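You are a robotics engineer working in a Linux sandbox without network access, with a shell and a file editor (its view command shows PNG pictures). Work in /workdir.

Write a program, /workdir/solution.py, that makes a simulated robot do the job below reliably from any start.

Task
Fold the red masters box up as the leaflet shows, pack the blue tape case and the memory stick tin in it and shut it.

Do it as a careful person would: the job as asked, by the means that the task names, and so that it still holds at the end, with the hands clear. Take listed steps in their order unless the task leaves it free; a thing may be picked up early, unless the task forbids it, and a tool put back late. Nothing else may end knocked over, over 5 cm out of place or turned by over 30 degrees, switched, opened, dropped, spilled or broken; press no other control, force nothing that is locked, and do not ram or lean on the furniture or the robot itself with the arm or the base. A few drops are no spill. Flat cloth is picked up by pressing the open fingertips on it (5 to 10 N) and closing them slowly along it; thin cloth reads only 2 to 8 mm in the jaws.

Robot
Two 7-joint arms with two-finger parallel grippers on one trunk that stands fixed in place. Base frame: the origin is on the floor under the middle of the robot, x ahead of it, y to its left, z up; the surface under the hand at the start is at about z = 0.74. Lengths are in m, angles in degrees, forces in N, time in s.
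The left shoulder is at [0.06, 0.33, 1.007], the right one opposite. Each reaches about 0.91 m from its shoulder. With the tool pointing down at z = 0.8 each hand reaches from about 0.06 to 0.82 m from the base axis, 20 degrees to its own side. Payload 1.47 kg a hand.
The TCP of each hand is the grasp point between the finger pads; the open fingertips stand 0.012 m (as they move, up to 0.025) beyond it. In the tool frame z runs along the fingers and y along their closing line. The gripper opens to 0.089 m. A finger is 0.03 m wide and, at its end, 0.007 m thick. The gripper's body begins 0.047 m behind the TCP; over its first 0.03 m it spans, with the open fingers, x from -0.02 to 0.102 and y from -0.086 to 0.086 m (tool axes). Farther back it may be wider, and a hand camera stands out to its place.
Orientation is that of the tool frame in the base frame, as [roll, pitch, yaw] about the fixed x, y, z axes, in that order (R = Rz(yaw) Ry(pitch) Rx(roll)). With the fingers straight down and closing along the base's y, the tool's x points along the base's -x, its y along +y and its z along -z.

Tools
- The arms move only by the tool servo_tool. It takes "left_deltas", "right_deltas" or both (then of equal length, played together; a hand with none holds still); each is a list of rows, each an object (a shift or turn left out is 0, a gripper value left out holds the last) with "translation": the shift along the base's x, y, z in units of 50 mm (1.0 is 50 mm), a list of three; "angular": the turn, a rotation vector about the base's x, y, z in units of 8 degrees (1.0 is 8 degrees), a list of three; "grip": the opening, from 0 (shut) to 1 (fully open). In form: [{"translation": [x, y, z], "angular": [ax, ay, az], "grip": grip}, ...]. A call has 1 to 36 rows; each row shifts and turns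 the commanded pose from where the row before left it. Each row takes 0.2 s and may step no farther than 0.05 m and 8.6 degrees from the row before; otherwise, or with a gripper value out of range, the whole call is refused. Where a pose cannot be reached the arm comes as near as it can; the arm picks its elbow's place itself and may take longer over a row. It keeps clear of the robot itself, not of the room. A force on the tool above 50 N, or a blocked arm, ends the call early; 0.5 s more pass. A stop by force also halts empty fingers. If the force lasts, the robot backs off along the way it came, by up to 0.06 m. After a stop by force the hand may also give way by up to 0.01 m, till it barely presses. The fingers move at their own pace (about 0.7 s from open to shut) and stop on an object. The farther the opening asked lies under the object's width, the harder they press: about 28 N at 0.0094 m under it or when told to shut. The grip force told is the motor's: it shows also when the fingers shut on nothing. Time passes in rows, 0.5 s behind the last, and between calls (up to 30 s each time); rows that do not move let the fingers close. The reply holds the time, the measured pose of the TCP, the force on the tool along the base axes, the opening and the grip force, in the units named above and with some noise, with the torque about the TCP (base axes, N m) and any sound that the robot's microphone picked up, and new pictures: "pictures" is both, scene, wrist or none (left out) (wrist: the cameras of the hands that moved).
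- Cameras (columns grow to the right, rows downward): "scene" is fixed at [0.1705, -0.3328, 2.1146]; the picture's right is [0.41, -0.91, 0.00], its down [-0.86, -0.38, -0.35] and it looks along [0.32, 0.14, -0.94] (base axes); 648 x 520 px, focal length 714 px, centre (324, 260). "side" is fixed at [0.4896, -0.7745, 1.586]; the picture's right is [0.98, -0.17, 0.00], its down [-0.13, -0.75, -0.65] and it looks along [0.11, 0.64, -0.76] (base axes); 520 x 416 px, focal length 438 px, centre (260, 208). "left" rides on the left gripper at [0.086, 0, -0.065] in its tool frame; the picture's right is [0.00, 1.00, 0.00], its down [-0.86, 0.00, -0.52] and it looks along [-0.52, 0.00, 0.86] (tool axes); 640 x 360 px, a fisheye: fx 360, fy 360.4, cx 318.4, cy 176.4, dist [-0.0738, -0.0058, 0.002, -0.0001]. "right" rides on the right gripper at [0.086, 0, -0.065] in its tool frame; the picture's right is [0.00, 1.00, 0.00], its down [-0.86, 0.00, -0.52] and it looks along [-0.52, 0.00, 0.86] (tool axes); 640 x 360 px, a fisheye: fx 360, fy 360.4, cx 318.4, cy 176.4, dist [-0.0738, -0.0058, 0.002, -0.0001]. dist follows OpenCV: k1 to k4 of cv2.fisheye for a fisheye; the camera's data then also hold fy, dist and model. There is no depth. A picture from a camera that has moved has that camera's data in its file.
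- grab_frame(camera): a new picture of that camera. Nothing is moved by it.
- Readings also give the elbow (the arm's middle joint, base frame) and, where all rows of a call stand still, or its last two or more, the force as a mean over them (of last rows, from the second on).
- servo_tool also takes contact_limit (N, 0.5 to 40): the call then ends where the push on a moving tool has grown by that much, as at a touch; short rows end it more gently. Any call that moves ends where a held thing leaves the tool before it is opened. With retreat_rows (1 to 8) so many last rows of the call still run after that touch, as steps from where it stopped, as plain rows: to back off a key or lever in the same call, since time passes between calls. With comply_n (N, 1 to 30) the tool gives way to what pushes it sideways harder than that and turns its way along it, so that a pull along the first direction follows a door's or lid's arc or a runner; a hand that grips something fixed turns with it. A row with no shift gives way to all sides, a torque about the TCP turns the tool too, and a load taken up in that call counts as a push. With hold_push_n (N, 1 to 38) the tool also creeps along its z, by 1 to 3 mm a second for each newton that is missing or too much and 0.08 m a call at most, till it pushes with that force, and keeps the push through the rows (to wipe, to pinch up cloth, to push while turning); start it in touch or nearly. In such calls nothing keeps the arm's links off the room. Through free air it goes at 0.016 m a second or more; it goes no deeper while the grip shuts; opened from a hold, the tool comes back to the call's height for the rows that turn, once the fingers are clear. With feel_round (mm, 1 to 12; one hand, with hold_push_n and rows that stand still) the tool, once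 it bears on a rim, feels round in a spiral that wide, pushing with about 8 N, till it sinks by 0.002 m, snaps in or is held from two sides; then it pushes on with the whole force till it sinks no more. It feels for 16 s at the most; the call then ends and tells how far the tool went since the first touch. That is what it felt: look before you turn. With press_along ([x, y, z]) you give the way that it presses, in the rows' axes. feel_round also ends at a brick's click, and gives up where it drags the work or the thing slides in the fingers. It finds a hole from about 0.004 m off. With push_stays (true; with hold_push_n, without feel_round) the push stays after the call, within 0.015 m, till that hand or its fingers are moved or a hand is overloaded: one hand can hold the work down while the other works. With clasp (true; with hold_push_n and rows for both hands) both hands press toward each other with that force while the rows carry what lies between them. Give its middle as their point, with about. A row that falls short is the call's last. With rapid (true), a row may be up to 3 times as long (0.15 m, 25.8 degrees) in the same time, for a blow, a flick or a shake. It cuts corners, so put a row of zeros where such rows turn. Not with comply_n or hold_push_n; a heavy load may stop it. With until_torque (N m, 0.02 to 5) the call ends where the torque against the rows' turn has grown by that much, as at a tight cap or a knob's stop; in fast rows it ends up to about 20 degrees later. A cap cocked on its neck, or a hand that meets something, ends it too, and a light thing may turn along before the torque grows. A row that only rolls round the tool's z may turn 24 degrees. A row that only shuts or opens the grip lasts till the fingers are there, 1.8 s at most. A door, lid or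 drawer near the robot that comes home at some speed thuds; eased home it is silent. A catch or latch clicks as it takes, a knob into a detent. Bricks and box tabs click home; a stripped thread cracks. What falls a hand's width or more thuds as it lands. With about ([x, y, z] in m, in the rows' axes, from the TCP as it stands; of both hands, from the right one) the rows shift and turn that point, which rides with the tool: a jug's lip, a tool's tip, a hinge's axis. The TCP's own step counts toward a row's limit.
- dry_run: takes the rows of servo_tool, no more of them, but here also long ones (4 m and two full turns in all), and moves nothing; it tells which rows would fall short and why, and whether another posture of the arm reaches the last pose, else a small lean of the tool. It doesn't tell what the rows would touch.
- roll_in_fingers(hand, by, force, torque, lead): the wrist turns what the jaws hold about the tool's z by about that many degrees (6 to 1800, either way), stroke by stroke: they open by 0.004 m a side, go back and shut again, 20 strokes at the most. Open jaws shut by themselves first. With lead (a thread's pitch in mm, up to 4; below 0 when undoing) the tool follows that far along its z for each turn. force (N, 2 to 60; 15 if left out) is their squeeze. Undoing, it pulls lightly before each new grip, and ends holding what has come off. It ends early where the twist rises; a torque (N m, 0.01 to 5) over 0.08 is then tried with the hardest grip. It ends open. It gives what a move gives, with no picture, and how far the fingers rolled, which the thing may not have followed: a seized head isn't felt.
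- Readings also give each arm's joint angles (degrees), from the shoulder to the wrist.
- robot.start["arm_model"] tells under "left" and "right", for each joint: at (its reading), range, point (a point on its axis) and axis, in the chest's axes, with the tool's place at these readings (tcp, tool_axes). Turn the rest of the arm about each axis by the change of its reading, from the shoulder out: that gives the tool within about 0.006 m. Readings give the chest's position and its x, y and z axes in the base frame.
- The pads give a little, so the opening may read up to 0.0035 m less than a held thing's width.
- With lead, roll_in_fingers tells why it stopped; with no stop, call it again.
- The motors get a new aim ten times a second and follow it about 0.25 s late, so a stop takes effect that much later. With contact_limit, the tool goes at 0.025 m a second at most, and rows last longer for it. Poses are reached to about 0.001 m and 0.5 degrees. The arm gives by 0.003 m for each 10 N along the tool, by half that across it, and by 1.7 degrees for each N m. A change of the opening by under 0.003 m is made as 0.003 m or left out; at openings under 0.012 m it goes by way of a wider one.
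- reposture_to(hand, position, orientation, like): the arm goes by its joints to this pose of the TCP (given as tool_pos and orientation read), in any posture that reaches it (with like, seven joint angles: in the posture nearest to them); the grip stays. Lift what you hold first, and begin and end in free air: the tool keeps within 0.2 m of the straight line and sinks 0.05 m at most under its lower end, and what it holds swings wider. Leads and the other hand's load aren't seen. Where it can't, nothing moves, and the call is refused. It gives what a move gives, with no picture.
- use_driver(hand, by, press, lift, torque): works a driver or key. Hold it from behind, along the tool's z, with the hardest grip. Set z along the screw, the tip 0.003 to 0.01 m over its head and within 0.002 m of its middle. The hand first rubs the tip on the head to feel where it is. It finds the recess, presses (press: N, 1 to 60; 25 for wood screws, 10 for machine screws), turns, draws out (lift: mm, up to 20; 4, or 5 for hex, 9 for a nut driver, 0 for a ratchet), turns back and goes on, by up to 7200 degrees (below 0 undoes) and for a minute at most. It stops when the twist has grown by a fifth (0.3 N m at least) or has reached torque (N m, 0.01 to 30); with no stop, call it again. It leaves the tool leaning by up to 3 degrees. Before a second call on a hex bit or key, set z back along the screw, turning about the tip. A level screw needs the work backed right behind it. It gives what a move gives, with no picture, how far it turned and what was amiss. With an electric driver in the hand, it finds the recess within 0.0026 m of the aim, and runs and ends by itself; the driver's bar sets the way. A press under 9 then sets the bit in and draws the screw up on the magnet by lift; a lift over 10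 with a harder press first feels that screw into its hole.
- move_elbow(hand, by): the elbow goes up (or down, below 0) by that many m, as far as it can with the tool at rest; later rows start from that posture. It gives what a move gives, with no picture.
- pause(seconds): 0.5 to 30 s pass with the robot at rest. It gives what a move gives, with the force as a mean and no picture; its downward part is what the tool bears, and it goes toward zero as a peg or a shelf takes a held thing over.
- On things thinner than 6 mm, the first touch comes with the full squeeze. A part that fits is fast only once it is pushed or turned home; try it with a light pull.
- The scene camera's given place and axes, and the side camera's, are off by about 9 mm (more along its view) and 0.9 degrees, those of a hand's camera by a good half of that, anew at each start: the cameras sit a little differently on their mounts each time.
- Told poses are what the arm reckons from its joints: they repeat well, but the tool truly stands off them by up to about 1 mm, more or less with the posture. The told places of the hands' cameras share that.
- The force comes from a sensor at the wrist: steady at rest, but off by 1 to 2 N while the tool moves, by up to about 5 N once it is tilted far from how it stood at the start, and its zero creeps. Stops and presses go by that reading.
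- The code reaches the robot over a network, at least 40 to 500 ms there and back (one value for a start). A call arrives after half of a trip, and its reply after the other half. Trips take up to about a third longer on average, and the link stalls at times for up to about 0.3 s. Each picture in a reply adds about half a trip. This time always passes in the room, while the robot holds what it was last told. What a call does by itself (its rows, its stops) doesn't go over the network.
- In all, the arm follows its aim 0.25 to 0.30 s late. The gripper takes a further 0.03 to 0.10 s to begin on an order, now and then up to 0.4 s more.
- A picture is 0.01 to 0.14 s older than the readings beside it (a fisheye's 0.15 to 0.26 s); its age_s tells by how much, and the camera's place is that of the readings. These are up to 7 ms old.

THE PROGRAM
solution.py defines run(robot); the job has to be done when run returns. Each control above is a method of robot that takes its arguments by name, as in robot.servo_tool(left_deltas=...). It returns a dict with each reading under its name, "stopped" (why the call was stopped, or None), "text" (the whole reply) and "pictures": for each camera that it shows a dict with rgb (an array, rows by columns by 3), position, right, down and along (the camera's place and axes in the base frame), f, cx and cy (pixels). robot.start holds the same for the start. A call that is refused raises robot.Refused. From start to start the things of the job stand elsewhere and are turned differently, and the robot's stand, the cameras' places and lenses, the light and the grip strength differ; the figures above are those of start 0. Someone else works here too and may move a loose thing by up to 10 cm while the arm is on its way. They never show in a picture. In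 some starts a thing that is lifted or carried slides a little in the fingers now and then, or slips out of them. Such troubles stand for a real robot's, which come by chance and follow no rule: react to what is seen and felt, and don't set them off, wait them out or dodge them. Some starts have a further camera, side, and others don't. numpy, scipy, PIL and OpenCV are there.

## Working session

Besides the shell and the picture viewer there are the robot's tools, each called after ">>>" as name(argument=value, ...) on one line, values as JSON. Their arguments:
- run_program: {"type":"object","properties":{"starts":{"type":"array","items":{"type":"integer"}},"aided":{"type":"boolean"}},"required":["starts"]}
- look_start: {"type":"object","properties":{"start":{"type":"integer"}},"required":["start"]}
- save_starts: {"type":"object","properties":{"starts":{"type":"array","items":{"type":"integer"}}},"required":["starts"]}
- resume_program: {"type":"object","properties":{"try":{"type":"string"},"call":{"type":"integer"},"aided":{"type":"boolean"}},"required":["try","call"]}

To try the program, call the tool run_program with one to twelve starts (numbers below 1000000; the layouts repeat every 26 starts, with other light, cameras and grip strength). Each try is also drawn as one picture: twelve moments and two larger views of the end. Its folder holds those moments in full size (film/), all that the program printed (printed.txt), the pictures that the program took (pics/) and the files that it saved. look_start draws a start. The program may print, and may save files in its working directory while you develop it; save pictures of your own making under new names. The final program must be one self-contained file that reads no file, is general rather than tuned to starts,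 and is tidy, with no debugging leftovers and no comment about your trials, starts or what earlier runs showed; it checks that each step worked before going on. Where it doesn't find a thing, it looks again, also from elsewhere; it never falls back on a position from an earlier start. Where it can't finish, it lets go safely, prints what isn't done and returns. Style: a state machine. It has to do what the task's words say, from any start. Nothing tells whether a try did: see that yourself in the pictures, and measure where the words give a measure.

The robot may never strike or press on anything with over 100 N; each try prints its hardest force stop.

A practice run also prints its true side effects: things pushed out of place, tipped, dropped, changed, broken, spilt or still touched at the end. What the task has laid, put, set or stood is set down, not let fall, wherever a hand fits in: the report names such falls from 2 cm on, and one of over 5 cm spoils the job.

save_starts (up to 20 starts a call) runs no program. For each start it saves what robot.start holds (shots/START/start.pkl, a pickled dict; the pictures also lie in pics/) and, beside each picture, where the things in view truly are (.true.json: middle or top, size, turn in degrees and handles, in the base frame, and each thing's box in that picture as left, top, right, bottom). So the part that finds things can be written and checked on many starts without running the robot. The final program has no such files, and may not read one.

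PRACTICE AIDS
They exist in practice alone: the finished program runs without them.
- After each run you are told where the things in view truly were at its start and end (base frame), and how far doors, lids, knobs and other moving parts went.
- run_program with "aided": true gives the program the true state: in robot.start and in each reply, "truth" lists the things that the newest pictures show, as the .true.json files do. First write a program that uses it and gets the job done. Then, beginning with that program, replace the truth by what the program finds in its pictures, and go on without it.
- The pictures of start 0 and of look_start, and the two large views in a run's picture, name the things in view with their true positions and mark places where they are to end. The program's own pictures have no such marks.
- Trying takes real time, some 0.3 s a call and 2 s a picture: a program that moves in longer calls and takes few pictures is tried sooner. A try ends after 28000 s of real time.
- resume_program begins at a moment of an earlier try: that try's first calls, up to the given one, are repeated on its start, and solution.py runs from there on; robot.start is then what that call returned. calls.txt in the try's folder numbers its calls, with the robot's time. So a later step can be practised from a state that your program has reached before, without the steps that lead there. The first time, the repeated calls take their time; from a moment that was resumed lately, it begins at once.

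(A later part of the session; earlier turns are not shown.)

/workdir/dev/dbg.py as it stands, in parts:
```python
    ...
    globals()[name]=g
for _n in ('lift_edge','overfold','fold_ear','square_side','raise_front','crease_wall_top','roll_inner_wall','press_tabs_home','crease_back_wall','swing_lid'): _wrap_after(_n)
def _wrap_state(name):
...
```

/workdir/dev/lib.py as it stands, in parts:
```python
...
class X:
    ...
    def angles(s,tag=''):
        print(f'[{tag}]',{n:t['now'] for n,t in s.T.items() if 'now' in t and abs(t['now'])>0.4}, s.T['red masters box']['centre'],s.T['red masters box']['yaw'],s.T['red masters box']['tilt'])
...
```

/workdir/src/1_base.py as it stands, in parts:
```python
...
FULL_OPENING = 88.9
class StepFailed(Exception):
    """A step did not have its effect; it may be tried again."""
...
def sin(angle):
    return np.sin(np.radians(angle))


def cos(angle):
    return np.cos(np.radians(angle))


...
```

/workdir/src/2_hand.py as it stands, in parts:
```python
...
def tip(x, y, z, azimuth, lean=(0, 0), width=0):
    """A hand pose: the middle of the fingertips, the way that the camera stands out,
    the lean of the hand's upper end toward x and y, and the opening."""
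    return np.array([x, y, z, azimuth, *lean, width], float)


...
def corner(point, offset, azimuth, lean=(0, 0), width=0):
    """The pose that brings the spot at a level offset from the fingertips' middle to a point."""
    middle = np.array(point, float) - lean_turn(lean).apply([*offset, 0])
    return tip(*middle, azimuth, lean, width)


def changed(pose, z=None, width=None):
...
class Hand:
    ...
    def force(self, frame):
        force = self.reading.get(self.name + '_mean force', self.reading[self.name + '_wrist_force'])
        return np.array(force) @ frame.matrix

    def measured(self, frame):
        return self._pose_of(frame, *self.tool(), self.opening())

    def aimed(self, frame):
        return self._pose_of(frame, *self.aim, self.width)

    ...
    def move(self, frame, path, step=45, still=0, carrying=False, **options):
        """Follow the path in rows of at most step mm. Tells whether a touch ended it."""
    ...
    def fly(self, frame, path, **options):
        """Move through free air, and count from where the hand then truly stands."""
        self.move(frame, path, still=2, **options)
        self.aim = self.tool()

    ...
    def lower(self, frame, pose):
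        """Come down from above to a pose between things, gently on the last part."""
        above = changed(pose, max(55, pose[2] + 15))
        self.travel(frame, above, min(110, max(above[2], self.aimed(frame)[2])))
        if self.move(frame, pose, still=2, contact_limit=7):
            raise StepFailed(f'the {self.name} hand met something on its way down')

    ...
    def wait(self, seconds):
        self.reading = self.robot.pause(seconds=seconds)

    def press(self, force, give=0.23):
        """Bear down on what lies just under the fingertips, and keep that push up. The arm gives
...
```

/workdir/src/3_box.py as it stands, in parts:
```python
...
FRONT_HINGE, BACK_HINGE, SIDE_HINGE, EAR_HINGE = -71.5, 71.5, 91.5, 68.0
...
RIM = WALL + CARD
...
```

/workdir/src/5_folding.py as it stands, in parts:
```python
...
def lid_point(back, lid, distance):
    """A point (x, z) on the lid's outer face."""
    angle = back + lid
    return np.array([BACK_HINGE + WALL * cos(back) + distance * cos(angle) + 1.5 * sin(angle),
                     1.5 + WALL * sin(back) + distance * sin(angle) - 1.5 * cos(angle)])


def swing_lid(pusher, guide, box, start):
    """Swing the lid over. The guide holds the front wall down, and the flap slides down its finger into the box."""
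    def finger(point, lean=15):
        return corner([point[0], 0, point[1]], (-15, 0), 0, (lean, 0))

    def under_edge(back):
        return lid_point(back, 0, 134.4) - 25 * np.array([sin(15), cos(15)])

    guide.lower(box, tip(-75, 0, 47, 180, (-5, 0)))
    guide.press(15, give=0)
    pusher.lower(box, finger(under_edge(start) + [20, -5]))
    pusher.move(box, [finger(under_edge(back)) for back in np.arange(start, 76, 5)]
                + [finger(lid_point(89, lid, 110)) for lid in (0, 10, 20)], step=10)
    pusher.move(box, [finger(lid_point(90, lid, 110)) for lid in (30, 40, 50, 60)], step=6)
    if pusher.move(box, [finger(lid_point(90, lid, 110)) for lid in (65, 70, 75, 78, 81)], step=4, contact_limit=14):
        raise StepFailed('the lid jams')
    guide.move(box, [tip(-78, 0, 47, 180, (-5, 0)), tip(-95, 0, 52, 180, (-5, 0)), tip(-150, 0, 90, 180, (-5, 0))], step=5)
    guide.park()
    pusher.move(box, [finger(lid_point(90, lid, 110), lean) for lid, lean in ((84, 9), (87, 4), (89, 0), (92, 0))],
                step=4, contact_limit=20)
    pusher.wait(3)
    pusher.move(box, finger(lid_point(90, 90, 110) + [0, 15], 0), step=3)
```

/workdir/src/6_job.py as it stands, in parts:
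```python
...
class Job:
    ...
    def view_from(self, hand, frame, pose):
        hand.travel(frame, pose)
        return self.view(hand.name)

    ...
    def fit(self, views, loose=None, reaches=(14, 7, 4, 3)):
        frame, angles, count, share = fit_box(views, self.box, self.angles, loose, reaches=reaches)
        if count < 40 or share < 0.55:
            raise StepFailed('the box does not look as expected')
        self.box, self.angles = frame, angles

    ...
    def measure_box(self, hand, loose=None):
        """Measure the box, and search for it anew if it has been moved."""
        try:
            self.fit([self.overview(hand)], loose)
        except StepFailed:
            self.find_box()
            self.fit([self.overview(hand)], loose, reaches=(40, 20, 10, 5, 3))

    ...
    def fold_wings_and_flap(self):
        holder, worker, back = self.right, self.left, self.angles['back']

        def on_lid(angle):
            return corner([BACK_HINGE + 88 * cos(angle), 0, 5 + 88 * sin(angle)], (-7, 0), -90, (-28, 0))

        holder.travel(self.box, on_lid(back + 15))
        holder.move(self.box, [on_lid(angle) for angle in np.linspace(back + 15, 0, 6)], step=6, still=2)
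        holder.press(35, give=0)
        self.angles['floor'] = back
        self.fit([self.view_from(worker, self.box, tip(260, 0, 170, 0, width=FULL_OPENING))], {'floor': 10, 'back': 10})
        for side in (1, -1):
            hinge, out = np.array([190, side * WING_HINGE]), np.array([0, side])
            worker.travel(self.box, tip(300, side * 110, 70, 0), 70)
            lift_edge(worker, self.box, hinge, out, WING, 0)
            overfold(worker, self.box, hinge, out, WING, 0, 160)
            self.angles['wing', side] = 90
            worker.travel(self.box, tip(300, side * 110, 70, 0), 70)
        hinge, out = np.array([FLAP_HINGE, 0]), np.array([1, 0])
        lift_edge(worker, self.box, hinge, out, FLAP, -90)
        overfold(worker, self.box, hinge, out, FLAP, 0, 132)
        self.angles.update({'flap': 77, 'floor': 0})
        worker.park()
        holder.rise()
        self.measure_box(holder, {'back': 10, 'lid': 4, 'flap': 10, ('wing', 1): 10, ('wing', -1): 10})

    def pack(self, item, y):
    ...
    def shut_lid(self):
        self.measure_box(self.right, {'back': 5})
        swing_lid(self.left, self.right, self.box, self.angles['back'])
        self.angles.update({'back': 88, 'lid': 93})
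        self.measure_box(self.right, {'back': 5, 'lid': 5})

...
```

```bash
cd /workdir && python3 - <<'E'
s=open('src/5_folding.py').read()
a=s.index("def swing_lid")
s=s[:a]+'''def raise_lid(pusher, holder, box, back):
    """Swing the lid up and half way over, while the holder keeps the front wall on the table."""
    def finger(point):
        return corner([point[0], 0, point[1]], (-15, 0), 0, (15, 0))

    def under_edge(angle):
        return lid_point(angle, 0, 134.4) - 25 * np.array([sin(15), cos(15)])

    holder.lower(box, tip(-75, 0, 47, 180, (-20, 0)))
    holder.press(15, give=0)
    pusher.lower(box, finger(under_edge(back) + [20, -5]))
    pusher.move(box, [finger(under_edge(angle)) for angle in np.arange(back, 76, 5)]
                + [finger(lid_point(89, lid, 110)) for lid in (0, 10, 20, 30, 40)], step=10)


def tuck_lid(pusher, guide, box):
    """The pusher's open fingers bring the lid down and back the box, while the guide pushes the flap in."""
    lean, width, backing = 25, 58, BACK_HINGE + 3

    def cupped(lid):
        x = backing - width * cos(lean)
        return corner([x, 0, RIM + (BACK_HINGE - x) * cos(lid + 1) / sin(lid + 1)], (-width / 2, 0), -90, (lean, 0), width)

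    def lower_lid(lid):
        goal = cupped(lid)
        pose = changed(pusher.aimed(box), goal[2] + pusher.aimed(box)[2] - pusher.measured(box)[2])
        for _ in range(4):
            pusher.move(box, pose, step=3, still=2)
            short = pusher.measured(box)[2] - goal[2]
            if short < 0.8:
                return
            if pusher.force(box)[2] > 22:
                break
            pose[2] -= min(5, 1.3 * short)
        raise StepFailed('the lid jams')

    def ramp(x, z=45):
        return corner([x, 0, z], (15, 0), 180, (-6, 0))

    x, z = lid_point(90, 40, 80)
    pusher.move(box, [corner([x, 0, z], (-7, 0), -90, (lean, 0)), changed(cupped(42), cupped(42)[2] + 3)], step=5, still=2)
    guide.fly(box, [tip(-78, 0, 50, 180, (-20, 0)), tip(-108, 0, 52, 180, (-15, 0))], step=5)
    guide.fly(box, ramp(-90), step=10)
    guide.holding = False
    lower_lid(71)
    x = -54
    for _ in range(4):
        guide.move(box, ramp(x), step=4, still=2)
        pusher.reading = guide.reading
        short = ramp(-57)[0] - guide.measured(box)[0] + pusher.measured(box)[0] - cupped(71)[0]
        if short < 1:
            break
        x += min(6, 1.3 * short)
    lower_lid(80)
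    guide.move(box, [ramp(-75), ramp(-130, 80)], step=6)
    lower_lid(89)
    pusher.wait(2)
    pusher.move(box, [pusher.aimed(box) + [3, 0, 12, 0, 0, 0, 0], pusher.aimed(box) + [10, 0, 50, 0, 0, 0, 0]], step=5)
'''
open('src/5_folding.py','w').write(s)
s=open('src/6_job.py').read()
s=s.replace("""        swing_lid(self.left, self.right, self.box, self.angles['back'])
""","""        raise_lid(self.left, self.right, self.box, self.angles['back'])
        tuck_lid(self.left, self.right, self.box)
""")
open('src/6_job.py','w').write(s)
s=open('dev/dbg.py').read()
s=s.replace("'swing_lid'): _wrap_after","'raise_lid','tuck_lid'): _wrap_after")
open('dev/dbg.py','w').write(s)
E
cat > dev/c.py <<'E'
AFTER={'lift_edge','overfold','raise_front','crease_wall_top','roll_inner_wall','press_tabs_home','crease_back_wall'}
PEEK={'tuck_lid','lower_lid'}
E
./R 068 shut_lid
```

```text
068_start25 call 456 calls.txt has 471
```

>>> resume_program(try="068_start25", call=456, aided=true)

```text
start 25: the program ran to its end; ended at 1070 s after 38 calls; force stops 0; side effects: none; picture: runs/069_start25/film.png
truly, at the start (base frame, m): red masters box middle [0.56, -0.007, 0.741], turned -96.0 degrees; blue tape case middle [0.416, 0.279, 0.748], turned -84.0 degrees; red masters box inside top [0.562, -0.007, 0.743], turned -96.0 degrees; memory stick tin middle [0.495, -0.238, 0.748], turned -86.0 degrees; red masters box right front ear middle [0.458, -0.108, 0.741], turned to 0.0 degrees (shut 90.0, open 0.0); red masters box right side middle [0.549, -0.117, 0.741], turned to 0.0 degrees (shut 90.0, open 0.0); red masters box right back ear middle [0.639, -0.126, 0.741], turned to 0.0 degrees (shut 90.0, open 0.0); red masters box left front ear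 middle [0.479, 0.112, 0.741], turned to 0.0 degrees (shut 90.0, open 0.0); red masters box front wall middle [0.469, 0.002, 0.741], turned to -0.0 degrees (shut 90.0, open 0.0); red masters box wall top middle [0.447, 0.004, 0.741], turned to 0.0 degrees (shut 90.0, open 0.0); red masters box inner wall middle [0.425, 0.006, 0.741], turned to 0.0 degrees (shut 90.0, open 0.0); red masters box left side middle [0.571, 0.103, 0.741], turned to 0.0 degrees (shut 90.0, open 0.0); red masters box back wall middle [0.65, -0.016, 0.741], turned to 0.0 degrees (shut 90.0, open 0.0); red masters box right lid wing middle [0.728, -0.125, 0.741], turned to 0.0 degrees (shut 90.0, open 0.0); red masters box left back ear middle [0.66, 0.094, 0.741], turned to 0.0 degrees (shut 90.0, open 0.0); box leaflet middle [0.776, -0.38, 0.873], turned -74.0 degrees
truly, at the end (base frame, m): red masters box middle [0.52, -0.028, 0.741], turned 0.0 degrees; blue tape case middle [0.484, -0.021, 0.751], turned -90.0 degrees; red masters box inside top [0.52, -0.027, 0.743], turned 0.0 degrees; memory stick tin middle [0.559, -0.022, 0.751], turned -90.0 degrees
truly, parts that move: red masters box right front ear turns from 90 (shut) to 0 (open) degrees: 0 at the start, 0 to 89.5 on the way, 89.5 at the end; red masters box right side turns from 90 (shut) to 0 (open) degrees: 0 at the start, 0 to 89.6 on the way, 89.6 at the end; red masters box right back ear turns from 90 (shut) to 0 (open) degrees: 0 at the start, 0 to 91.1 on the way, 89.4 at the end; red masters box left front ear turns from 90 (shut) to 0 (open) degrees: 0 at the start, 0 to 0 on the way, 0 at the end; red masters box front wall turns from 90 (shut) to 0 (open) degrees: -0 at the start, -0 to 89.3 on the way,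 89.3 at the end; red masters box wall top turns from 90 (shut) to 0 (open) degrees: 0 at the start, 0 to 81.5 on the way, 81.5 at the end; red masters box inner wall turns from 90 (shut) to 0 (open) degrees: 0 at the start, 0 to 97.3 on the way, 97.3 at the end; red masters box left side turns from 90 (shut) to 0 (open) degrees: 0 at the start, 0 to 89.6 on the way, 89.6 at the end
The box is folded, packed and shut.
```

```bash
cd /workdir; ./L 200
```

```text
/workdir/runs/069_start25
[shut_lid] call 456 t=995
  fit measure_box 458 err [ 0.4 -0.1] -0.4 226 0.97 BW~20 | LS=88 RS=88 LB=80 RB=82 FW=89 WT=82 IW=97 BW=20 LW=91 RW=88 FL=70
     tuck_lid 467 aim [48.2  0.  85. ] at [47.5  0.9 86.6] w58.4 F [ 0.1 -0.2  1.6]  LB=90 RB=90 BW=91 LID=42
     lower_lid 471 aim [48.2 -0.  43.3] at [46.6  0.7 44.9] w58.7 F [-1.1 -0.5  2.7]  LID=72
     tuck_lid 473 aim [-68.9   0.   43.4] at [-69.    0.7  42.5] w0.0 F [-2.8 -1.8 -0.3]  BW=89 FL=109
     lower_lid 475 aim [48.2 -0.  33.4] at [48.4  0.1 38.1] w56.4 F [3.2 1.6 9. ]  RF=90 LB=89 RB=89 BW=85 LID=83 FL=107
     lower_lid 477 aim [48.2 -0.  31.6] at [48.4  0.  37.8] w56.4 F [ 3.9  2.  10.7]  
     lower_lid 479 aim [48.2 -0.  30.1] at [48.3 -0.2 37.4] w56.8 F [ 4.4  2.4 12.2]  
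     tuck_lid 482 aim [-144.9    0.    78.4] at [-145.3   -0.4   78.8] w0.0 F [-0.3 -1.6  0.2]  BW=86 LID=90 FL=88
     lower_lid 484 aim [48.2 -0.  21.5] at [46.6 -0.4 26. ] w57.8 F [-1.5  0.3  5.7]  LB=91 RB=91 BW=88 LID=94 FL=86
     tuck_lid 487 aim [58.2 -0.  71.5] at [58.8  0.1 72.8] w56.8 F [-0.2 -0.2 -0.2]  LS=90 RS=90 LB=90 RB=89 LID=96 FL=83
  fit measure_box 491 err [-0.3  2. ] -0.2 151 0.72 BW~88 LID~93 | 
>> The box is folded, packed and shut.
END LS=90 RS=90 RF=90 LB=90 RB=89 FW=89 WT=82 IW=97 BW=87 LID=96 LW=91 RW=88 FL=83
calls 494 t 1069.2
```

View /workdir/runs/069_start25/film.png

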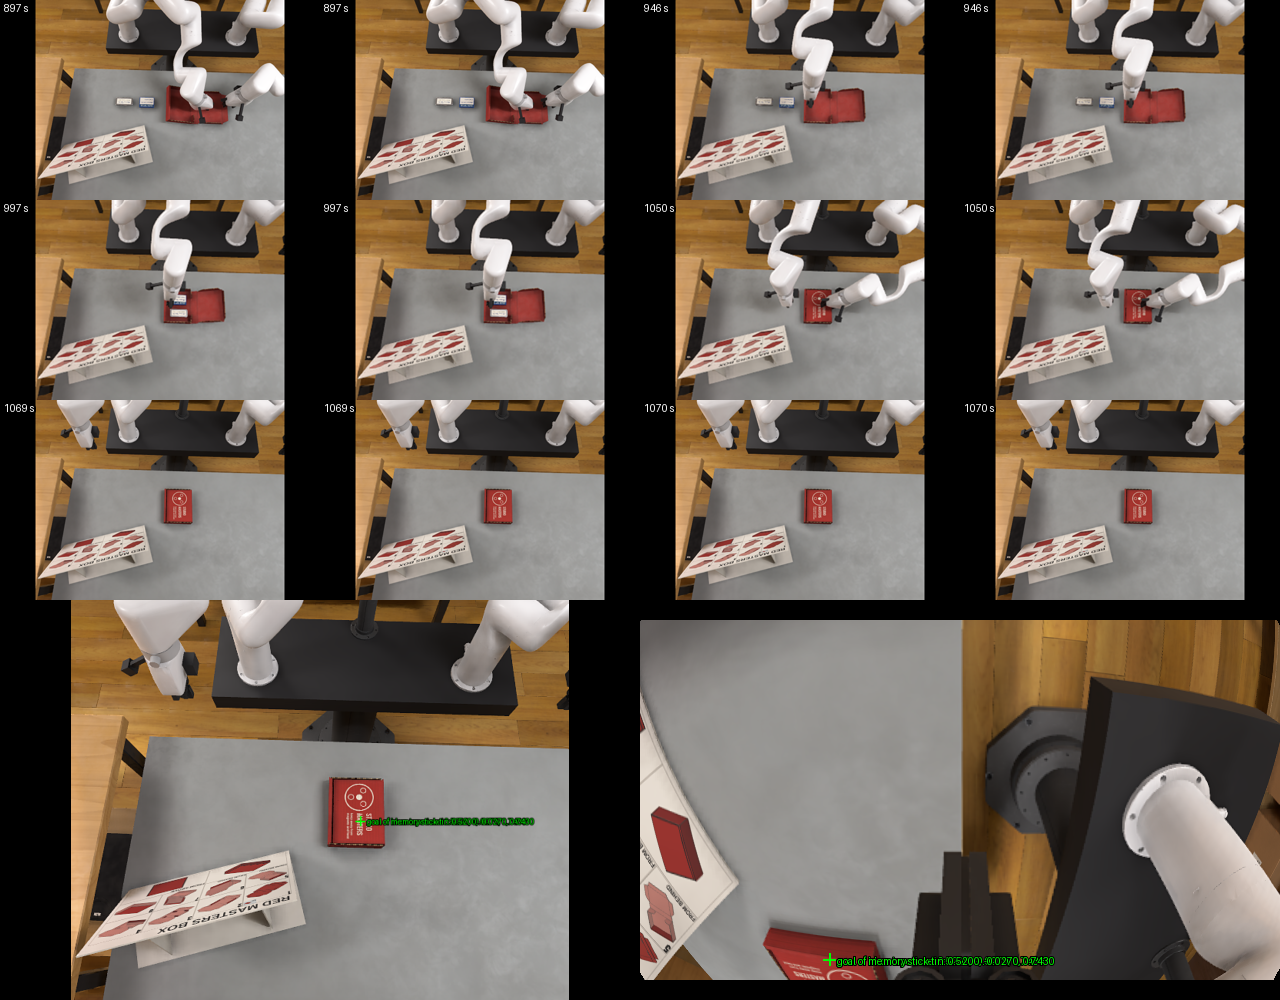

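```bash
cd /workdir && python3 - <<'E'
s=open('src/5_folding.py').read()
s=s.replace("    lower_lid(89)\n","    lower_lid(87.5)\n")
open('src/5_folding.py','w').write(s)
s=open('src/6_job.py').read()
s=s.replace("FLAP, 0, 132)","FLAP, 0, 130)").replace("'flap': 77","'flap': 72")
s=s.replace("""        self.measure_box(holder, {'back': 10, 'lid': 4, 'flap': 10, ('wing', 1): 10, ('wing', -1): 10})
""","""        self.measure_box(holder, {'back': 10})
        self.fit([self.view_from(holder, self.box, tip(185, 0, 190, 180, width=FULL_OPENING))],
                 {'back': 3, 'flap': 10, ('wing', 1): 10, ('wing', -1): 10})
""")
open('src/6_job.py','w').write(s)
E
cat > dev/c.py <<'E'
AFTER={'lift_edge','overfold','fold_ear','raise_front','crease_wall_top','roll_inner_wall','press_tabs_home','crease_back_wall','raise_lid','tuck_lid'}
E
./B dev/dbg.py dev/c.py
```

```text
(no output)
```

>>> run_program(starts=[1,2,3,10,13,24], aided=true)

```text
start 1: the program ran to its end; ended at 687 s after 259 calls; force stops 0; side effects: none; picture: runs/070_start1/film.png
truly, at the start (base frame, m): red masters box middle [0.535, -0.055, 0.741], turned -92.0 degrees; blue tape case middle [0.467, 0.139, 0.748], turned -84.0 degrees; red masters box inside top [0.536, -0.055, 0.743], turned -92.0 degrees; memory stick tin middle [0.502, -0.325, 0.748], turned -86.0 degrees; red masters box left front ear middle [0.447, 0.059, 0.741], turned to 0.0 degrees (shut 90.0, open 0.0); red masters box left side middle [0.539, 0.056, 0.741], turned to 0.0 degrees (shut 90.0, open 0.0); red masters box front wall middle [0.444, -0.051, 0.741], turned to -0.0 degrees (shut 90.0, open 0.0); red masters box wall top middle [0.421, -0.05, 0.741], turned to 0.0 degrees (shut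 90.0, open 0.0); red masters box inner wall middle [0.4, -0.049, 0.741], turned to 0.0 degrees (shut 90.0, open 0.0); red masters box left back ear middle [0.629, 0.052, 0.741], turned to 0.0 degrees (shut 90.0, open 0.0); red masters box right front ear middle [0.439, -0.161, 0.741], turned to 0.0 degrees (shut 90.0, open 0.0); red masters box back wall middle [0.625, -0.058, 0.741], turned to 0.0 degrees (shut 90.0, open 0.0); red masters box right side middle [0.53, -0.165, 0.741], turned to 0.0 degrees (shut 90.0, open 0.0); red masters box left lid wing middle [0.717, 0.04, 0.741], turned to 0.0 degrees (shut 90.0, open 0.0); red masters box right back ear middle [0.62, -0.168, 0.741], turned to 0.0 degrees (shut 90.0, open 0.0); red masters box lid middle [0.711, -0.061, 0.741], turned to 0.0 degrees (shut 90.0, open 0.0)
truly, at the end (base frame, m): red masters box middle [0.503, 0.141, 0.742], turned -90.0 degrees; blue tape case middle [0.519, 0.441, 0.748], turned -89.0 degrees; red masters box inside top [0.505, 0.141, 0.743], turned -90.0 degrees; memory stick tin middle [0.502, -0.325, 0.748], turned -86.0 degrees; red masters box left front ear middle [0.429, 0.21, 0.762], turned to 77.8 degrees (shut 90.0, open 0.0); red masters box left side middle [0.502, 0.234, 0.761], turned to 86.3 degrees (shut 90.0, open 0.0); red masters box inner wall middle [0.368, 0.14, 0.742], turned to -0.0 degrees (shut 90.0, open 0.0); red masters box wall top middle [0.39, 0.14, 0.742], turned to 0.0 degrees (shut 90.0, open 0.0); red masters box front wall middle [0.412, 0.14, 0.742], turned to 0.1 degrees (shut 90.0, open 0.0); red masters box left back ear middle [0.574, 0.213, 0.762], turned to 81.1 degrees (shut 90.0, open 0.0)
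truly, parts that move: red masters box left front ear turns from 90 (shut) to 0 (open) degrees: 0 at the start, -31.8 to 139.9 on the way, 77.8 at the end; red masters box left side turns from 90 (shut) to 0 (open) degrees: 0 at the start, 0 to 147.3 on the way, 86.3 at the end; red masters box front wall turns from 90 (shut) to 0 (open) degrees: -0 at the start, -0 to 0.1 on the way, 0.1 at the end; red masters box wall top turns from 90 (shut) to 0 (open) degrees: 0 at the start, 0 to 0 on the way, 0 at the end; red masters box inner wall turns from 90 (shut) to 0 (open) degrees: 0 at the start, 0 to 0 on the way, -0 at the end; red masters box left back ear turns from 90 (shut) to 0 (open) degrees: 0 at the start, -31.7 to 145.3 on the way, 81.1 at the end; red masters box right front ear turns from 90 (shut) to 0 (open) degrees: 0 at the start, -29.4 to 142.7 on the way, 79.6 at the end; red masters box back wall turns from 90 (shut) to 0 (open) degrees: 0 at the start, -0.1 to 0 on the way, 0 at the end
fold_front: the tabs did not click
Not done: fold front, fetch tape, fold back wall, fold wings and flap, pack tape, pack tin, shut lid

start 2: the program ran to its end; ended at 160 s after 67 calls; force stops 1, the hardest at 50 N; side effects: none; picture: runs/070_start2/film.png
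truly, at the start (base frame, m): red masters box middle [0.554, -0.094, 0.741], turned -73.0 degrees; blue tape case middle [0.511, 0.087, 0.748], turned 180.0 degrees; red masters box inside top [0.555, -0.094, 0.743], turned -73.0 degrees; memory stick tin middle [0.479, -0.353, 0.748], turned -87.0 degrees; red masters box left side middle [0.522, 0.012, 0.741], turned to 0.0 degrees (shut 90.0, open 0.0); red masters box left front ear middle [0.434, -0.014, 0.741], turned to 0.0 degrees (shut 90.0, open 0.0); red masters box left back ear middle [0.608, 0.037, 0.741], turned to 0.0 degrees (shut 90.0, open 0.0); red masters box front wall middle [0.466, -0.12, 0.741], turned to -0.0 degrees (shut 90.0, open 0.0); red masters box wall top middle [0.445, -0.126, 0.741], turned to 0.0 degrees (shut 90.0, open 0.0); red masters box inner wall middle [0.424, -0.133, 0.741], turned to 0.0 degrees (shut 90.0, open 0.0); red masters box right front ear middle [0.497, -0.226, 0.741], turned to 0.0 degrees (shut 90.0, open 0.0); red masters box back wall middle [0.641, -0.068, 0.741], turned to 0.0 degrees (shut 90.0, open 0.0); red masters box left lid wing middle [0.696, 0.054, 0.741], turned to 0.0 degrees (shut 90.0, open 0.0); red masters box right side middle [0.585, -0.2, 0.741], turned to 0.0 degrees (shut 90.0, open 0.0); red masters box lid middle [0.722, -0.044, 0.741], turned to 0.0 degrees (shut 90.0, open 0.0); red masters box right back ear middle [0.671, -0.174, 0.741], turned to 0.0 degrees (shut 90.0, open 0.0)
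truly, at the end (base frame, m): red masters box middle [0.557, -0.097, 0.742], turned -73.0 degrees; blue tape case middle [0.521, 0.442, 0.748], turned -90.0 degrees; red masters box inside top [0.559, -0.096, 0.743], turned -73.0 degrees; memory stick tin middle [0.479, -0.353, 0.748], turned -87.0 degrees; red masters box right front ear middle [0.501, -0.229, 0.742], turned to 0.0 degrees (shut 90.0, open 0.0); red masters box inner wall middle [0.427, -0.135, 0.742], turned to -0.0 degrees (shut 90.0, open 0.0); red masters box wall top middle [0.449, -0.129, 0.742], turned to 0.0 degrees (shut 90.0, open 0.0); red masters box front wall middle [0.47, -0.122, 0.742], turned to 0.1 degrees (shut 90.0, open 0.0)
truly, parts that move: red masters box left side turns from 90 (shut) to 0 (open) degrees: 0 at the start, 0 to 4.6 on the way, 0.5 at the end; red masters box left front ear turns from 90 (shut) to 0 (open) degrees: 0 at the start, 0 to 0 on the way, 0 at the end; red masters box left back ear turns from 90 (shut) to 0 (open) degrees: 0 at the start, 0 to 0 on the way, 0 at the end; red masters box front wall turns from 90 (shut) to 0 (open) degrees: -0 at the start, -0 to 0.1 on the way, 0.1 at the end; red masters box wall top turns from 90 (shut) to 0 (open) degrees: 0 at the start, 0 to 0 on the way, 0 at the end; red masters box inner wall turns from 90 (shut) to 0 (open) degrees: 0 at the start, 0 to 0 on the way, -0 at the end; red masters box right front ear turns from 90 (shut) to 0 (open) degrees: 0 at the start, 0 to 0 on the way, 0 at the end; red masters box back wall turns from 90 (shut) to 0 (open) degrees: 0 at the start, 0 to 0 on the way, -0 at the end
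fold_first_side: the left arm stopped in row 4 (right hand): the force on the tool passed its limit at 50 N (the readings are from after the stop); the commanded pose is now the measured one
Not done: fold first side, move blank, fold second side, fold right ears, fold left ears, fold front, fetch tape, fold back wall, fold wings and flap, pack tape, pack tin, shut lid

start 3: the program ran to its end; ended at 667 s after 258 calls; force stops 0; side effects: none; picture: runs/070_start3/film.png
truly, at the start (base frame, m): red masters box middle [0.501, -0.103, 0.741], turned -117.0 degrees; blue tape case middle [0.468, 0.13, 0.748], turned -83.0 degrees; red masters box inside top [0.503, -0.104, 0.743], turned -117.0 degrees; memory stick tin middle [0.518, -0.34, 0.748], turned -97.0 degrees; red masters box left front ear middle [0.47, 0.037, 0.741], turned to 0.0 degrees (shut 90.0, open 0.0); red masters box left side middle [0.552, -0.004, 0.741], turned to 0.0 degrees (shut 90.0, open 0.0); red masters box inner wall middle [0.381, -0.041, 0.741], turned to 0.0 degrees (shut 90.0, open 0.0); red masters box wall top middle [0.4, -0.051, 0.741], turned to 0.0 degrees (shut 90.0, open 0.0); red masters box front wall middle [0.42, -0.061, 0.741], turned to -0.0 degrees (shut 90.0, open 0.0); red masters box right side middle [0.45, -0.201, 0.741], turned to 0.0 degrees (shut 90.0, open 0.0); red masters box right front ear middle [0.369, -0.159, 0.741], turned to 0.0 degrees (shut 90.0, open 0.0); red masters box right back ear middle [0.531, -0.242, 0.741], turned to 0.0 degrees (shut 90.0, open 0.0); red masters box left back ear middle [0.632, -0.046, 0.741], turned to 0.0 degrees (shut 90.0, open 0.0); red masters box back wall middle [0.582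, -0.144, 0.741], turned to -0.0 degrees (shut 90.0, open 0.0); red masters box right lid wing middle [0.614, -0.274, 0.741], turned to 0.0 degrees (shut 90.0, open 0.0); red masters box left lid wing middle [0.706, -0.095, 0.741], turned to 0.0 degrees (shut 90.0, open 0.0)
truly, at the end (base frame, m): red masters box middle [0.506, 0.139, 0.741], turned -90.0 degrees; blue tape case middle [0.521, 0.439, 0.748], turned -90.0 degrees; red masters box inside top [0.508, 0.139, 0.743], turned -90.0 degrees; memory stick tin middle [0.518, -0.34, 0.748], turned -97.0 degrees; red masters box left front ear middle [0.433, 0.209, 0.762], turned to 77.7 degrees (shut 90.0, open 0.0); red masters box left side middle [0.507, 0.232, 0.761], turned to 86.6 degrees (shut 90.0, open 0.0); red masters box inner wall middle [0.371, 0.14, 0.747], turned to 1.7 degrees (shut 90.0, open 0.0); red masters box wall top middle [0.393, 0.14, 0.742], turned to 9.4 degrees (shut 90.0, open 0.0); red masters box front wall middle [0.415, 0.14, 0.742], turned to 0.4 degrees (shut 90.0, open 0.0); red masters box left back ear middle [0.578, 0.21, 0.762], turned to 82.0 degrees (shut 90.0, open 0.0)
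truly, parts that move: red masters box left front ear turns from 90 (shut) to 0 (open) degrees: 0 at the start, -27.9 to 139.6 on the way, 77.7 at the end; red masters box left side turns from 90 (shut) to 0 (open) degrees: 0 at the start, 0 to 146.3 on the way, 86.6 at the end; red masters box inner wall turns from 90 (shut) to 0 (open) degrees: 0 at the start, 0 to 1.7 on the way, 1.7 at the end; red masters box wall top turns from 90 (shut) to 0 (open) degrees: 0 at the start, 0 to 9.4 on the way, 9.4 at the end; red masters box front wall turns from 90 (shut) to 0 (open) degrees: -0 at the start, -0 to 0.5 on the way, 0.4 at the end; red masters box right side turns from 90 (shut) to 0 (open) degrees: 0 at the start, 0 to 145.6 on the way, 86.3 at the end; red masters box right front ear turns from 90 (shut) to 0 (open) degrees: 0 at the start, -27.3 to 137.9 on the way, 76.7 at the end; red masters box right back ear turns from 90 (shut) to 0 (open) degrees: 0 at the start, -27.2 to 143 on the way, 79.7 at the end
fold_front: the tabs did not click
Not done: fold front, fetch tape, fold back wall, fold wings and flap, pack tape, pack tin, shut lid

start 10: the program ran to its end; ended at 229 s after 97 calls; force stops 0; side effects: none; picture: runs/070_start10/film.png
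truly, at the start (base frame, m): red masters box middle [0.633, -0.098, 0.741], turned 114.0 degrees; blue tape case middle [0.489, 0.121, 0.748], turned -85.0 degrees; red masters box inside top [0.631, -0.098, 0.743], turned 114.0 degrees; memory stick tin middle [0.541, -0.359, 0.748], turned -83.0 degrees; red masters box left lid wing middle [0.512, -0.264, 0.741], turned to 0.0 degrees (shut 90.0, open 0.0); red masters box lid middle [0.472, -0.171, 0.741], turned to 0.0 degrees (shut 90.0, open 0.0); red masters box lid flap middle [0.399, -0.204, 0.741], turned to 0.0 degrees (shut 90.0, open 0.0); red masters box left back ear middle [0.597, -0.235, 0.741], turned to 0.0 degrees (shut 90.0, open 0.0); red masters box back wall middle [0.55, -0.135, 0.741], turned to 0.0 degrees (shut 90.0, open 0.0); red masters box right back ear middle [0.505, -0.035, 0.741], turned to 0.0 degrees (shut 90.0, open 0.0); red masters box left side middle [0.679, -0.198, 0.741], turned to 0.0 degrees (shut 90.0, open 0.0); red masters box right lid wing middle [0.428, -0.08, 0.741], turned to 0.0 degrees (shut 90.0, open 0.0); red masters box right side middle [0.587, 0.003, 0.741], turned to 0.0 degrees (shut 90.0, open 0.0); red masters box right front ear middle [0.671, 0.041, 0.741], turned to 0.0 degrees (shut 90.0, open 0.0); red masters box left front ear middle [0.762, -0.16, 0.741], turned to 0.0 degrees (shut 90.0, open 0.0); red masters box front wall middle [0.715, -0.06, 0.741], turned to -0.0 degrees (shut 90.0, open 0.0)
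truly, at the end (base frame, m): red masters box middle [0.632, -0.1, 0.742], turned 114.0 degrees; blue tape case middle [0.519, 0.44, 0.748], turned -90.0 degrees; red masters box inside top [0.631, -0.101, 0.743], turned 114.0 degrees; memory stick tin middle [0.541, -0.359, 0.748], turned -83.0 degrees; red masters box lid flap middle [0.397, -0.205, 0.742], turned to 0.0 degrees (shut 90.0, open 0.0); red masters box left lid wing middle [0.51, -0.265, 0.742], turned to 0.0 degrees (shut 90.0, open 0.0); red masters box lid middle [0.471, -0.172, 0.742], turned to -0.0 degrees (shut 90.0, open 0.0); red masters box left back ear middle [0.595, -0.237, 0.742], turned to 0.1 degrees (shut 90.0, open 0.0)
truly, parts that move: red masters box left lid wing turns from 90 (shut) to 0 (open) degrees: 0 at the start, 0 to 0 on the way, 0 at the end; red masters box lid turns from 90 (shut) to 0 (open) degrees: 0 at the start, 0 to 0 on the way, -0 at the end; red masters box lid flap turns from 90 (shut) to 0 (open) degrees: 0 at the start, 0 to 0 on the way, 0 at the end; red masters box left back ear turns from 90 (shut) to 0 (open) degrees: 0 at the start, 0 to 0.1 on the way, 0.1 at the end; red masters box back wall turns from 90 (shut) to 0 (open) degrees: 0 at the start, 0 to 0.1 on the way, 0 at the end; red masters box right back ear turns from 90 (shut) to 0 (open) degrees: 0 at the start, -29.4 to 0 on the way, -13.5 at the end; red masters box left side turns from 90 (shut) to 0 (open) degrees: 0 at the start, 0 to 0 on the way, 0 at the end; red masters box right lid wing turns from 90 (shut) to 0 (open) degrees: 0 at the start, 0 to 0 on the way, 0 at the end
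move_blank: the left arm cannot reach
Not done: move blank, fold second side, fold right ears, fold left ears, fold front, fetch tape, fold back wall, fold wings and flap, pack tape, pack tin, shut lid

start 13: the program ran to its end; ended at 646 s after 279 calls; force stops 0; side effects: none; picture: runs/070_start13/film.png
truly, at the start (base frame, m): red masters box middle [0.518, 0.163, 0.741], turned -70.0 degrees; blue tape case middle [0.427, 0.361, 0.748], turned -92.0 degrees; red masters box inside top [0.519, 0.164, 0.743], turned -70.0 degrees; memory stick tin middle [0.498, -0.091, 0.748], turned -7.0 degrees; red masters box left front ear middle [0.394, 0.235, 0.741], turned to 0.0 degrees (shut 90.0, open 0.0); red masters box right front ear middle [0.47, 0.028, 0.741], turned to 0.0 degrees (shut 90.0, open 0.0); red masters box left side middle [0.48, 0.267, 0.741], turned to 0.0 degrees (shut 90.0, open 0.0); red masters box front wall middle [0.433, 0.132, 0.741], turned to -0.0 degrees (shut 90.0, open 0.0); red masters box wall top middle [0.412, 0.124, 0.741], turned to 0.0 degrees (shut 90.0, open 0.0); red masters box inner wall middle [0.391, 0.117, 0.741], turned to 0.0 degrees (shut 90.0, open 0.0); red masters box left back ear middle [0.564, 0.298, 0.741], turned to 0.0 degrees (shut 90.0, open 0.0); red masters box right side middle [0.556, 0.059, 0.741], turned to 0.0 degrees (shut 90.0, open 0.0); red masters box back wall middle [0.603, 0.195, 0.741], turned to 0.0 degrees (shut 90.0, open 0.0); red masters box left lid wing middle [0.651, 0.32, 0.741], turned to 0.0 degrees (shut 90.0, open 0.0); red masters box right back ear middle [0.64, 0.091, 0.741], turned to 0.0 degrees (shut 90.0, open 0.0)
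truly, at the end (base frame, m): red masters box middle [0.504, 0.141, 0.742], turned -89.0 degrees; blue tape case middle [0.52, 0.44, 0.748], turned -90.0 degrees; red masters box inside top [0.505, 0.141, 0.743], turned -89.0 degrees; memory stick tin middle [0.499, -0.314, 0.748], turned -89.0 degrees; red masters box left front ear middle [0.432, 0.209, 0.762], turned to 84.2 degrees (shut 90.0, open 0.0); red masters box left side middle [0.502, 0.233, 0.761], turned to 86.7 degrees (shut 90.0, open 0.0); red masters box inner wall middle [0.426, 0.14, 0.789], turned to 33.7 degrees (shut 90.0, open 0.0); red masters box wall top middle [0.41, 0.139, 0.775], turned to 57.2 degrees (shut 90.0, open 0.0); red masters box front wall middle [0.42, 0.14, 0.757], turned to 51.8 degrees (shut 90.0, open 0.0); red masters box left back ear middle [0.574, 0.213, 0.762], turned to 80.7 degrees (shut 90.0, open 0.0)
truly, parts that move: red masters box left front ear turns from 90 (shut) to 0 (open) degrees: 0 at the start, -31.2 to 140.8 on the way, 84.2 at the end; red masters box right front ear turns from 90 (shut) to 0 (open) degrees: 0 at the start, -27.9 to 146.6 on the way, 84 at the end; red masters box left side turns from 90 (shut) to 0 (open) degrees: 0 at the start, 0 to 147.2 on the way, 86.7 at the end; red masters box front wall turns from 90 (shut) to 0 (open) degrees: -0 at the start, -0 to 92.3 on the way, 51.8 at the end; red masters box wall top turns from 90 (shut) to 0 (open) degrees: 0 at the start, 0 to 98.2 on the way, 57.2 at the end; red masters box inner wall turns from 90 (shut) to 0 (open) degrees: 0 at the start, 0 to 60 on the way, 33.7 at the end; red masters box left back ear turns from 90 (shut) to 0 (open) degrees: 0 at the start, -31.2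 to 145.3 on the way, 80.7 at the end; red masters box right side turns from 90 (shut) to 0 (open) degrees: 0 at the start, 0 to 146.3 on the way, 86.4 at the end
fold_front: the inner wall did not come down
Not done: fold front, fetch tape, fold back wall, fold wings and flap, pack tape, pack tin, shut lid

start 24: the program ran to its end; ended at 410 s after 171 calls; force stops 0; side effects: none; picture: runs/070_start24/film.png
truly, at the start (base frame, m): red masters box middle [0.505, 0.119, 0.741], turned -90.0 degrees; blue tape case middle [0.46, 0.286, 0.748], turned 6.0 degrees; red masters box inside top [0.507, 0.119, 0.743], turned -90.0 degrees; memory stick tin middle [0.443, -0.157, 0.748], turned -97.0 degrees; red masters box right front ear middle [0.414, 0.008, 0.741], turned to 0.0 degrees (shut 90.0, open 0.0); red masters box right side middle [0.506, 0.008, 0.741], turned to 0.0 degrees (shut 90.0, open 0.0); red masters box right back ear middle [0.596, 0.009, 0.741], turned to 0.0 degrees (shut 90.0, open 0.0); red masters box front wall middle [0.414, 0.118, 0.741], turned to -0.0 degrees (shut 90.0, open 0.0); red masters box wall top middle [0.392, 0.118, 0.741], turned to 0.0 degrees (shut 90.0, open 0.0); red masters box inner wall middle [0.37, 0.118, 0.741], turned to 0.0 degrees (shut 90.0, open 0.0); red masters box left front ear middle [0.412, 0.229, 0.741], turned to 0.0 degrees (shut 90.0, open 0.0); red masters box left side middle [0.504, 0.23, 0.741], turned to 0.0 degrees (shut 90.0, open 0.0); red masters box back wall middle [0.596, 0.12, 0.741], turned to 0.0 degrees (shut 90.0, open 0.0); red masters box right lid wing middle [0.684, 0.019, 0.741], turned to 0.0 degrees (shut 90.0, open 0.0); red masters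 box left back ear middle [0.594, 0.23, 0.741], turned to 0.0 degrees (shut 90.0, open 0.0); red masters box lid middle [0.681, 0.121, 0.741], turned to 0.0 degrees (shut 90.0, open 0.0)
truly, at the end (base frame, m): red masters box middle [0.503, 0.142, 0.741], turned -90.0 degrees; blue tape case middle [0.521, 0.44, 0.748], turned 90.0 degrees; red masters box inside top [0.505, 0.142, 0.743], turned -90.0 degrees; memory stick tin middle [0.5, -0.321, 0.748], turned -90.0 degrees; red masters box left front ear middle [0.411, 0.239, 0.76], turned to -11.3 degrees (shut 90.0, open 0.0); red masters box left side middle [0.503, 0.235, 0.761], turned to 85.8 degrees (shut 90.0, open 0.0); red masters box inner wall middle [0.368, 0.141, 0.742], turned to -0.0 degrees (shut 90.0, open 0.0); red masters box wall top middle [0.39, 0.141, 0.742], turned to -0.0 degrees (shut 90.0, open 0.0); red masters box front wall middle [0.413, 0.141, 0.742], turned to 0.0 degrees (shut 90.0, open 0.0); red masters box left back ear middle [0.592, 0.24, 0.76], turned to -11.3 degrees (shut 90.0, open 0.0)
truly, parts that move: red masters box right front ear turns from 90 (shut) to 0 (open) degrees: 0 at the start, -28.1 to 54 on the way, 26 at the end; red masters box right side turns from 90 (shut) to 0 (open) degrees: 0 at the start, 0 to 146.4 on the way, 86.8 at the end; red masters box right back ear turns from 90 (shut) to 0 (open) degrees: 0 at the start, -28 to 0 on the way, -12.7 at the end; red masters box front wall turns from 90 (shut) to 0 (open) degrees: -0 at the start, -0 to -0 on the way, 0 at the end; red masters box wall top turns from 90 (shut) to 0 (open) degrees: 0 at the start, 0 to 0 on the way, -0 at the end; red masters box inner wall turns from 90 (shut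) to 0 (open) degrees: 0 at the start, 0 to 0 on the way, -0 at the end; red masters box left front ear turns from 90 (shut) to 0 (open) degrees: 0 at the start, -26.7 to 0 on the way, -11.3 at the end; red masters box left side turns from 90 (shut) to 0 (open) degrees: 0 at the start, 0 to 145.5 on the way, 85.8 at the end
fold_right_ears: the right arm cannot reach
Not done: fold right ears, fold left ears, fold front, fetch tape, fold back wall, fold wings and flap, pack tape, pack tin, shut lid
```

```bash
cd /workdir; ls -d runs/070*; for d in runs/070*; do echo $d; grep -E '>>|STOP|!|END|Error|calls' $d/log.txt | cut -c1-200; done
```

```text
runs/070_start1
runs/070_start10
runs/070_start13
runs/070_start2
runs/070_start24
runs/070_start3
runs/070_start1
>> fold_front: the tabs did not click
>> Not done: fold front, fetch tape, fold back wall, fold wings and flap, pack tape, pack tin, shut lid
END LS=86 RS=87 LF=78 RF=80 LB=81 RB=82 FW=0 WT=0 IW=-0 BW=0 LID=-0 LW=0 RW=0 FL=0
calls 259 t 686.0
runs/070_start10
   ! 90 left hand out of reach, approached as far as the arm can: row 15 (row 15: the arm is stretched; short by 0.006 m and 1.0 degrees)
   ! 94 left hand out of reach, approached as far as the arm can: row 15 (row 15: the arm is stretched; short by 0.023 m and 2.0 degrees)
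>> move_blank: the left arm cannot reach
>> Not done: move blank, fold second side, fold right ears, fold left ears, fold front, fetch tape, fold back wall, fold wings and flap, pack tape, pack tin, shut lid
END LS=0 RS=87 LF=0 RF=-14 LB=0 RB=-14 FW=0 WT=-0 IW=-0 BW=0 LID=-0 LW=0 RW=0 FL=0
calls 97 t 228.5
runs/070_start13
>> fold_front: the inner wall did not come down
>> Not done: fold front, fetch tape, fold back wall, fold wings and flap, pack tape, pack tin, shut lid
END LS=87 RS=86 LF=84 RF=84 LB=81 RB=80 FW=52 WT=57 IW=34 BW=0 LID=-0 LW=0 RW=0 FL=0
calls 279 t 646.1
runs/070_start2
   STOP 61 stopped in row 4 (right hand): the force on the tool passed its limit at 50 N (the readings are from after the stop); the commanded pose is now the measured one
>> fold_first_side: the left arm stopped in row 4 (right hand): the force on the tool passed its limit at 50 N (the readings are from after the stop); the commanded pose is now the measured one
>> Not done: fold first side, move blank, fold second side, fold right ears, fold left ears, fold front, fetch tape, fold back wall, fold wings and flap, pack tape, pack tin, shut lid
END LS=0 RS=0 LF=0 RF=0 LB=0 RB=0 FW=0 WT=0 IW=-0 BW=-0 LID=0 LW=-0 RW=0 FL=0
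calls 67 t 159.7
runs/070_start24
   ! 164 right hand out of reach, approached as far as the arm can: row 12 (row 12: the arm would meet the other arm; short by 0.007 m and 0.0 degrees)
>> fold_right_ears: the right arm cannot reach
   ! 165 right hand out of reach, approached as far as the arm can: row 1 (row 1: the arm would meet the other arm; short by 0.035 m and 0.0 degrees)
>> Not done: fold right ears, fold left ears, fold front, fetch tape, fold back wall, fold wings and flap, pack tape, pack tin, shut lid
END LS=86 RS=87 LF=-11 RF=26 LB=-11 RB=-13 FW=0 WT=-0 IW=-0 BW=0 LID=-0 LW=0 RW=0 FL=0
calls 171 t 409.3
runs/070_start3
>> fold_front: the tabs did not click
>> Not done: fold front, fetch tape, fold back wall, fold wings and flap, pack tape, pack tin, shut lid
END LS=87 RS=86 LF=78 RF=77 LB=82 RB=80 FW=0 WT=9 IW=2 BW=0 LID=-0 LW=0 RW=0 FL=0
calls 258 t 666.5
```

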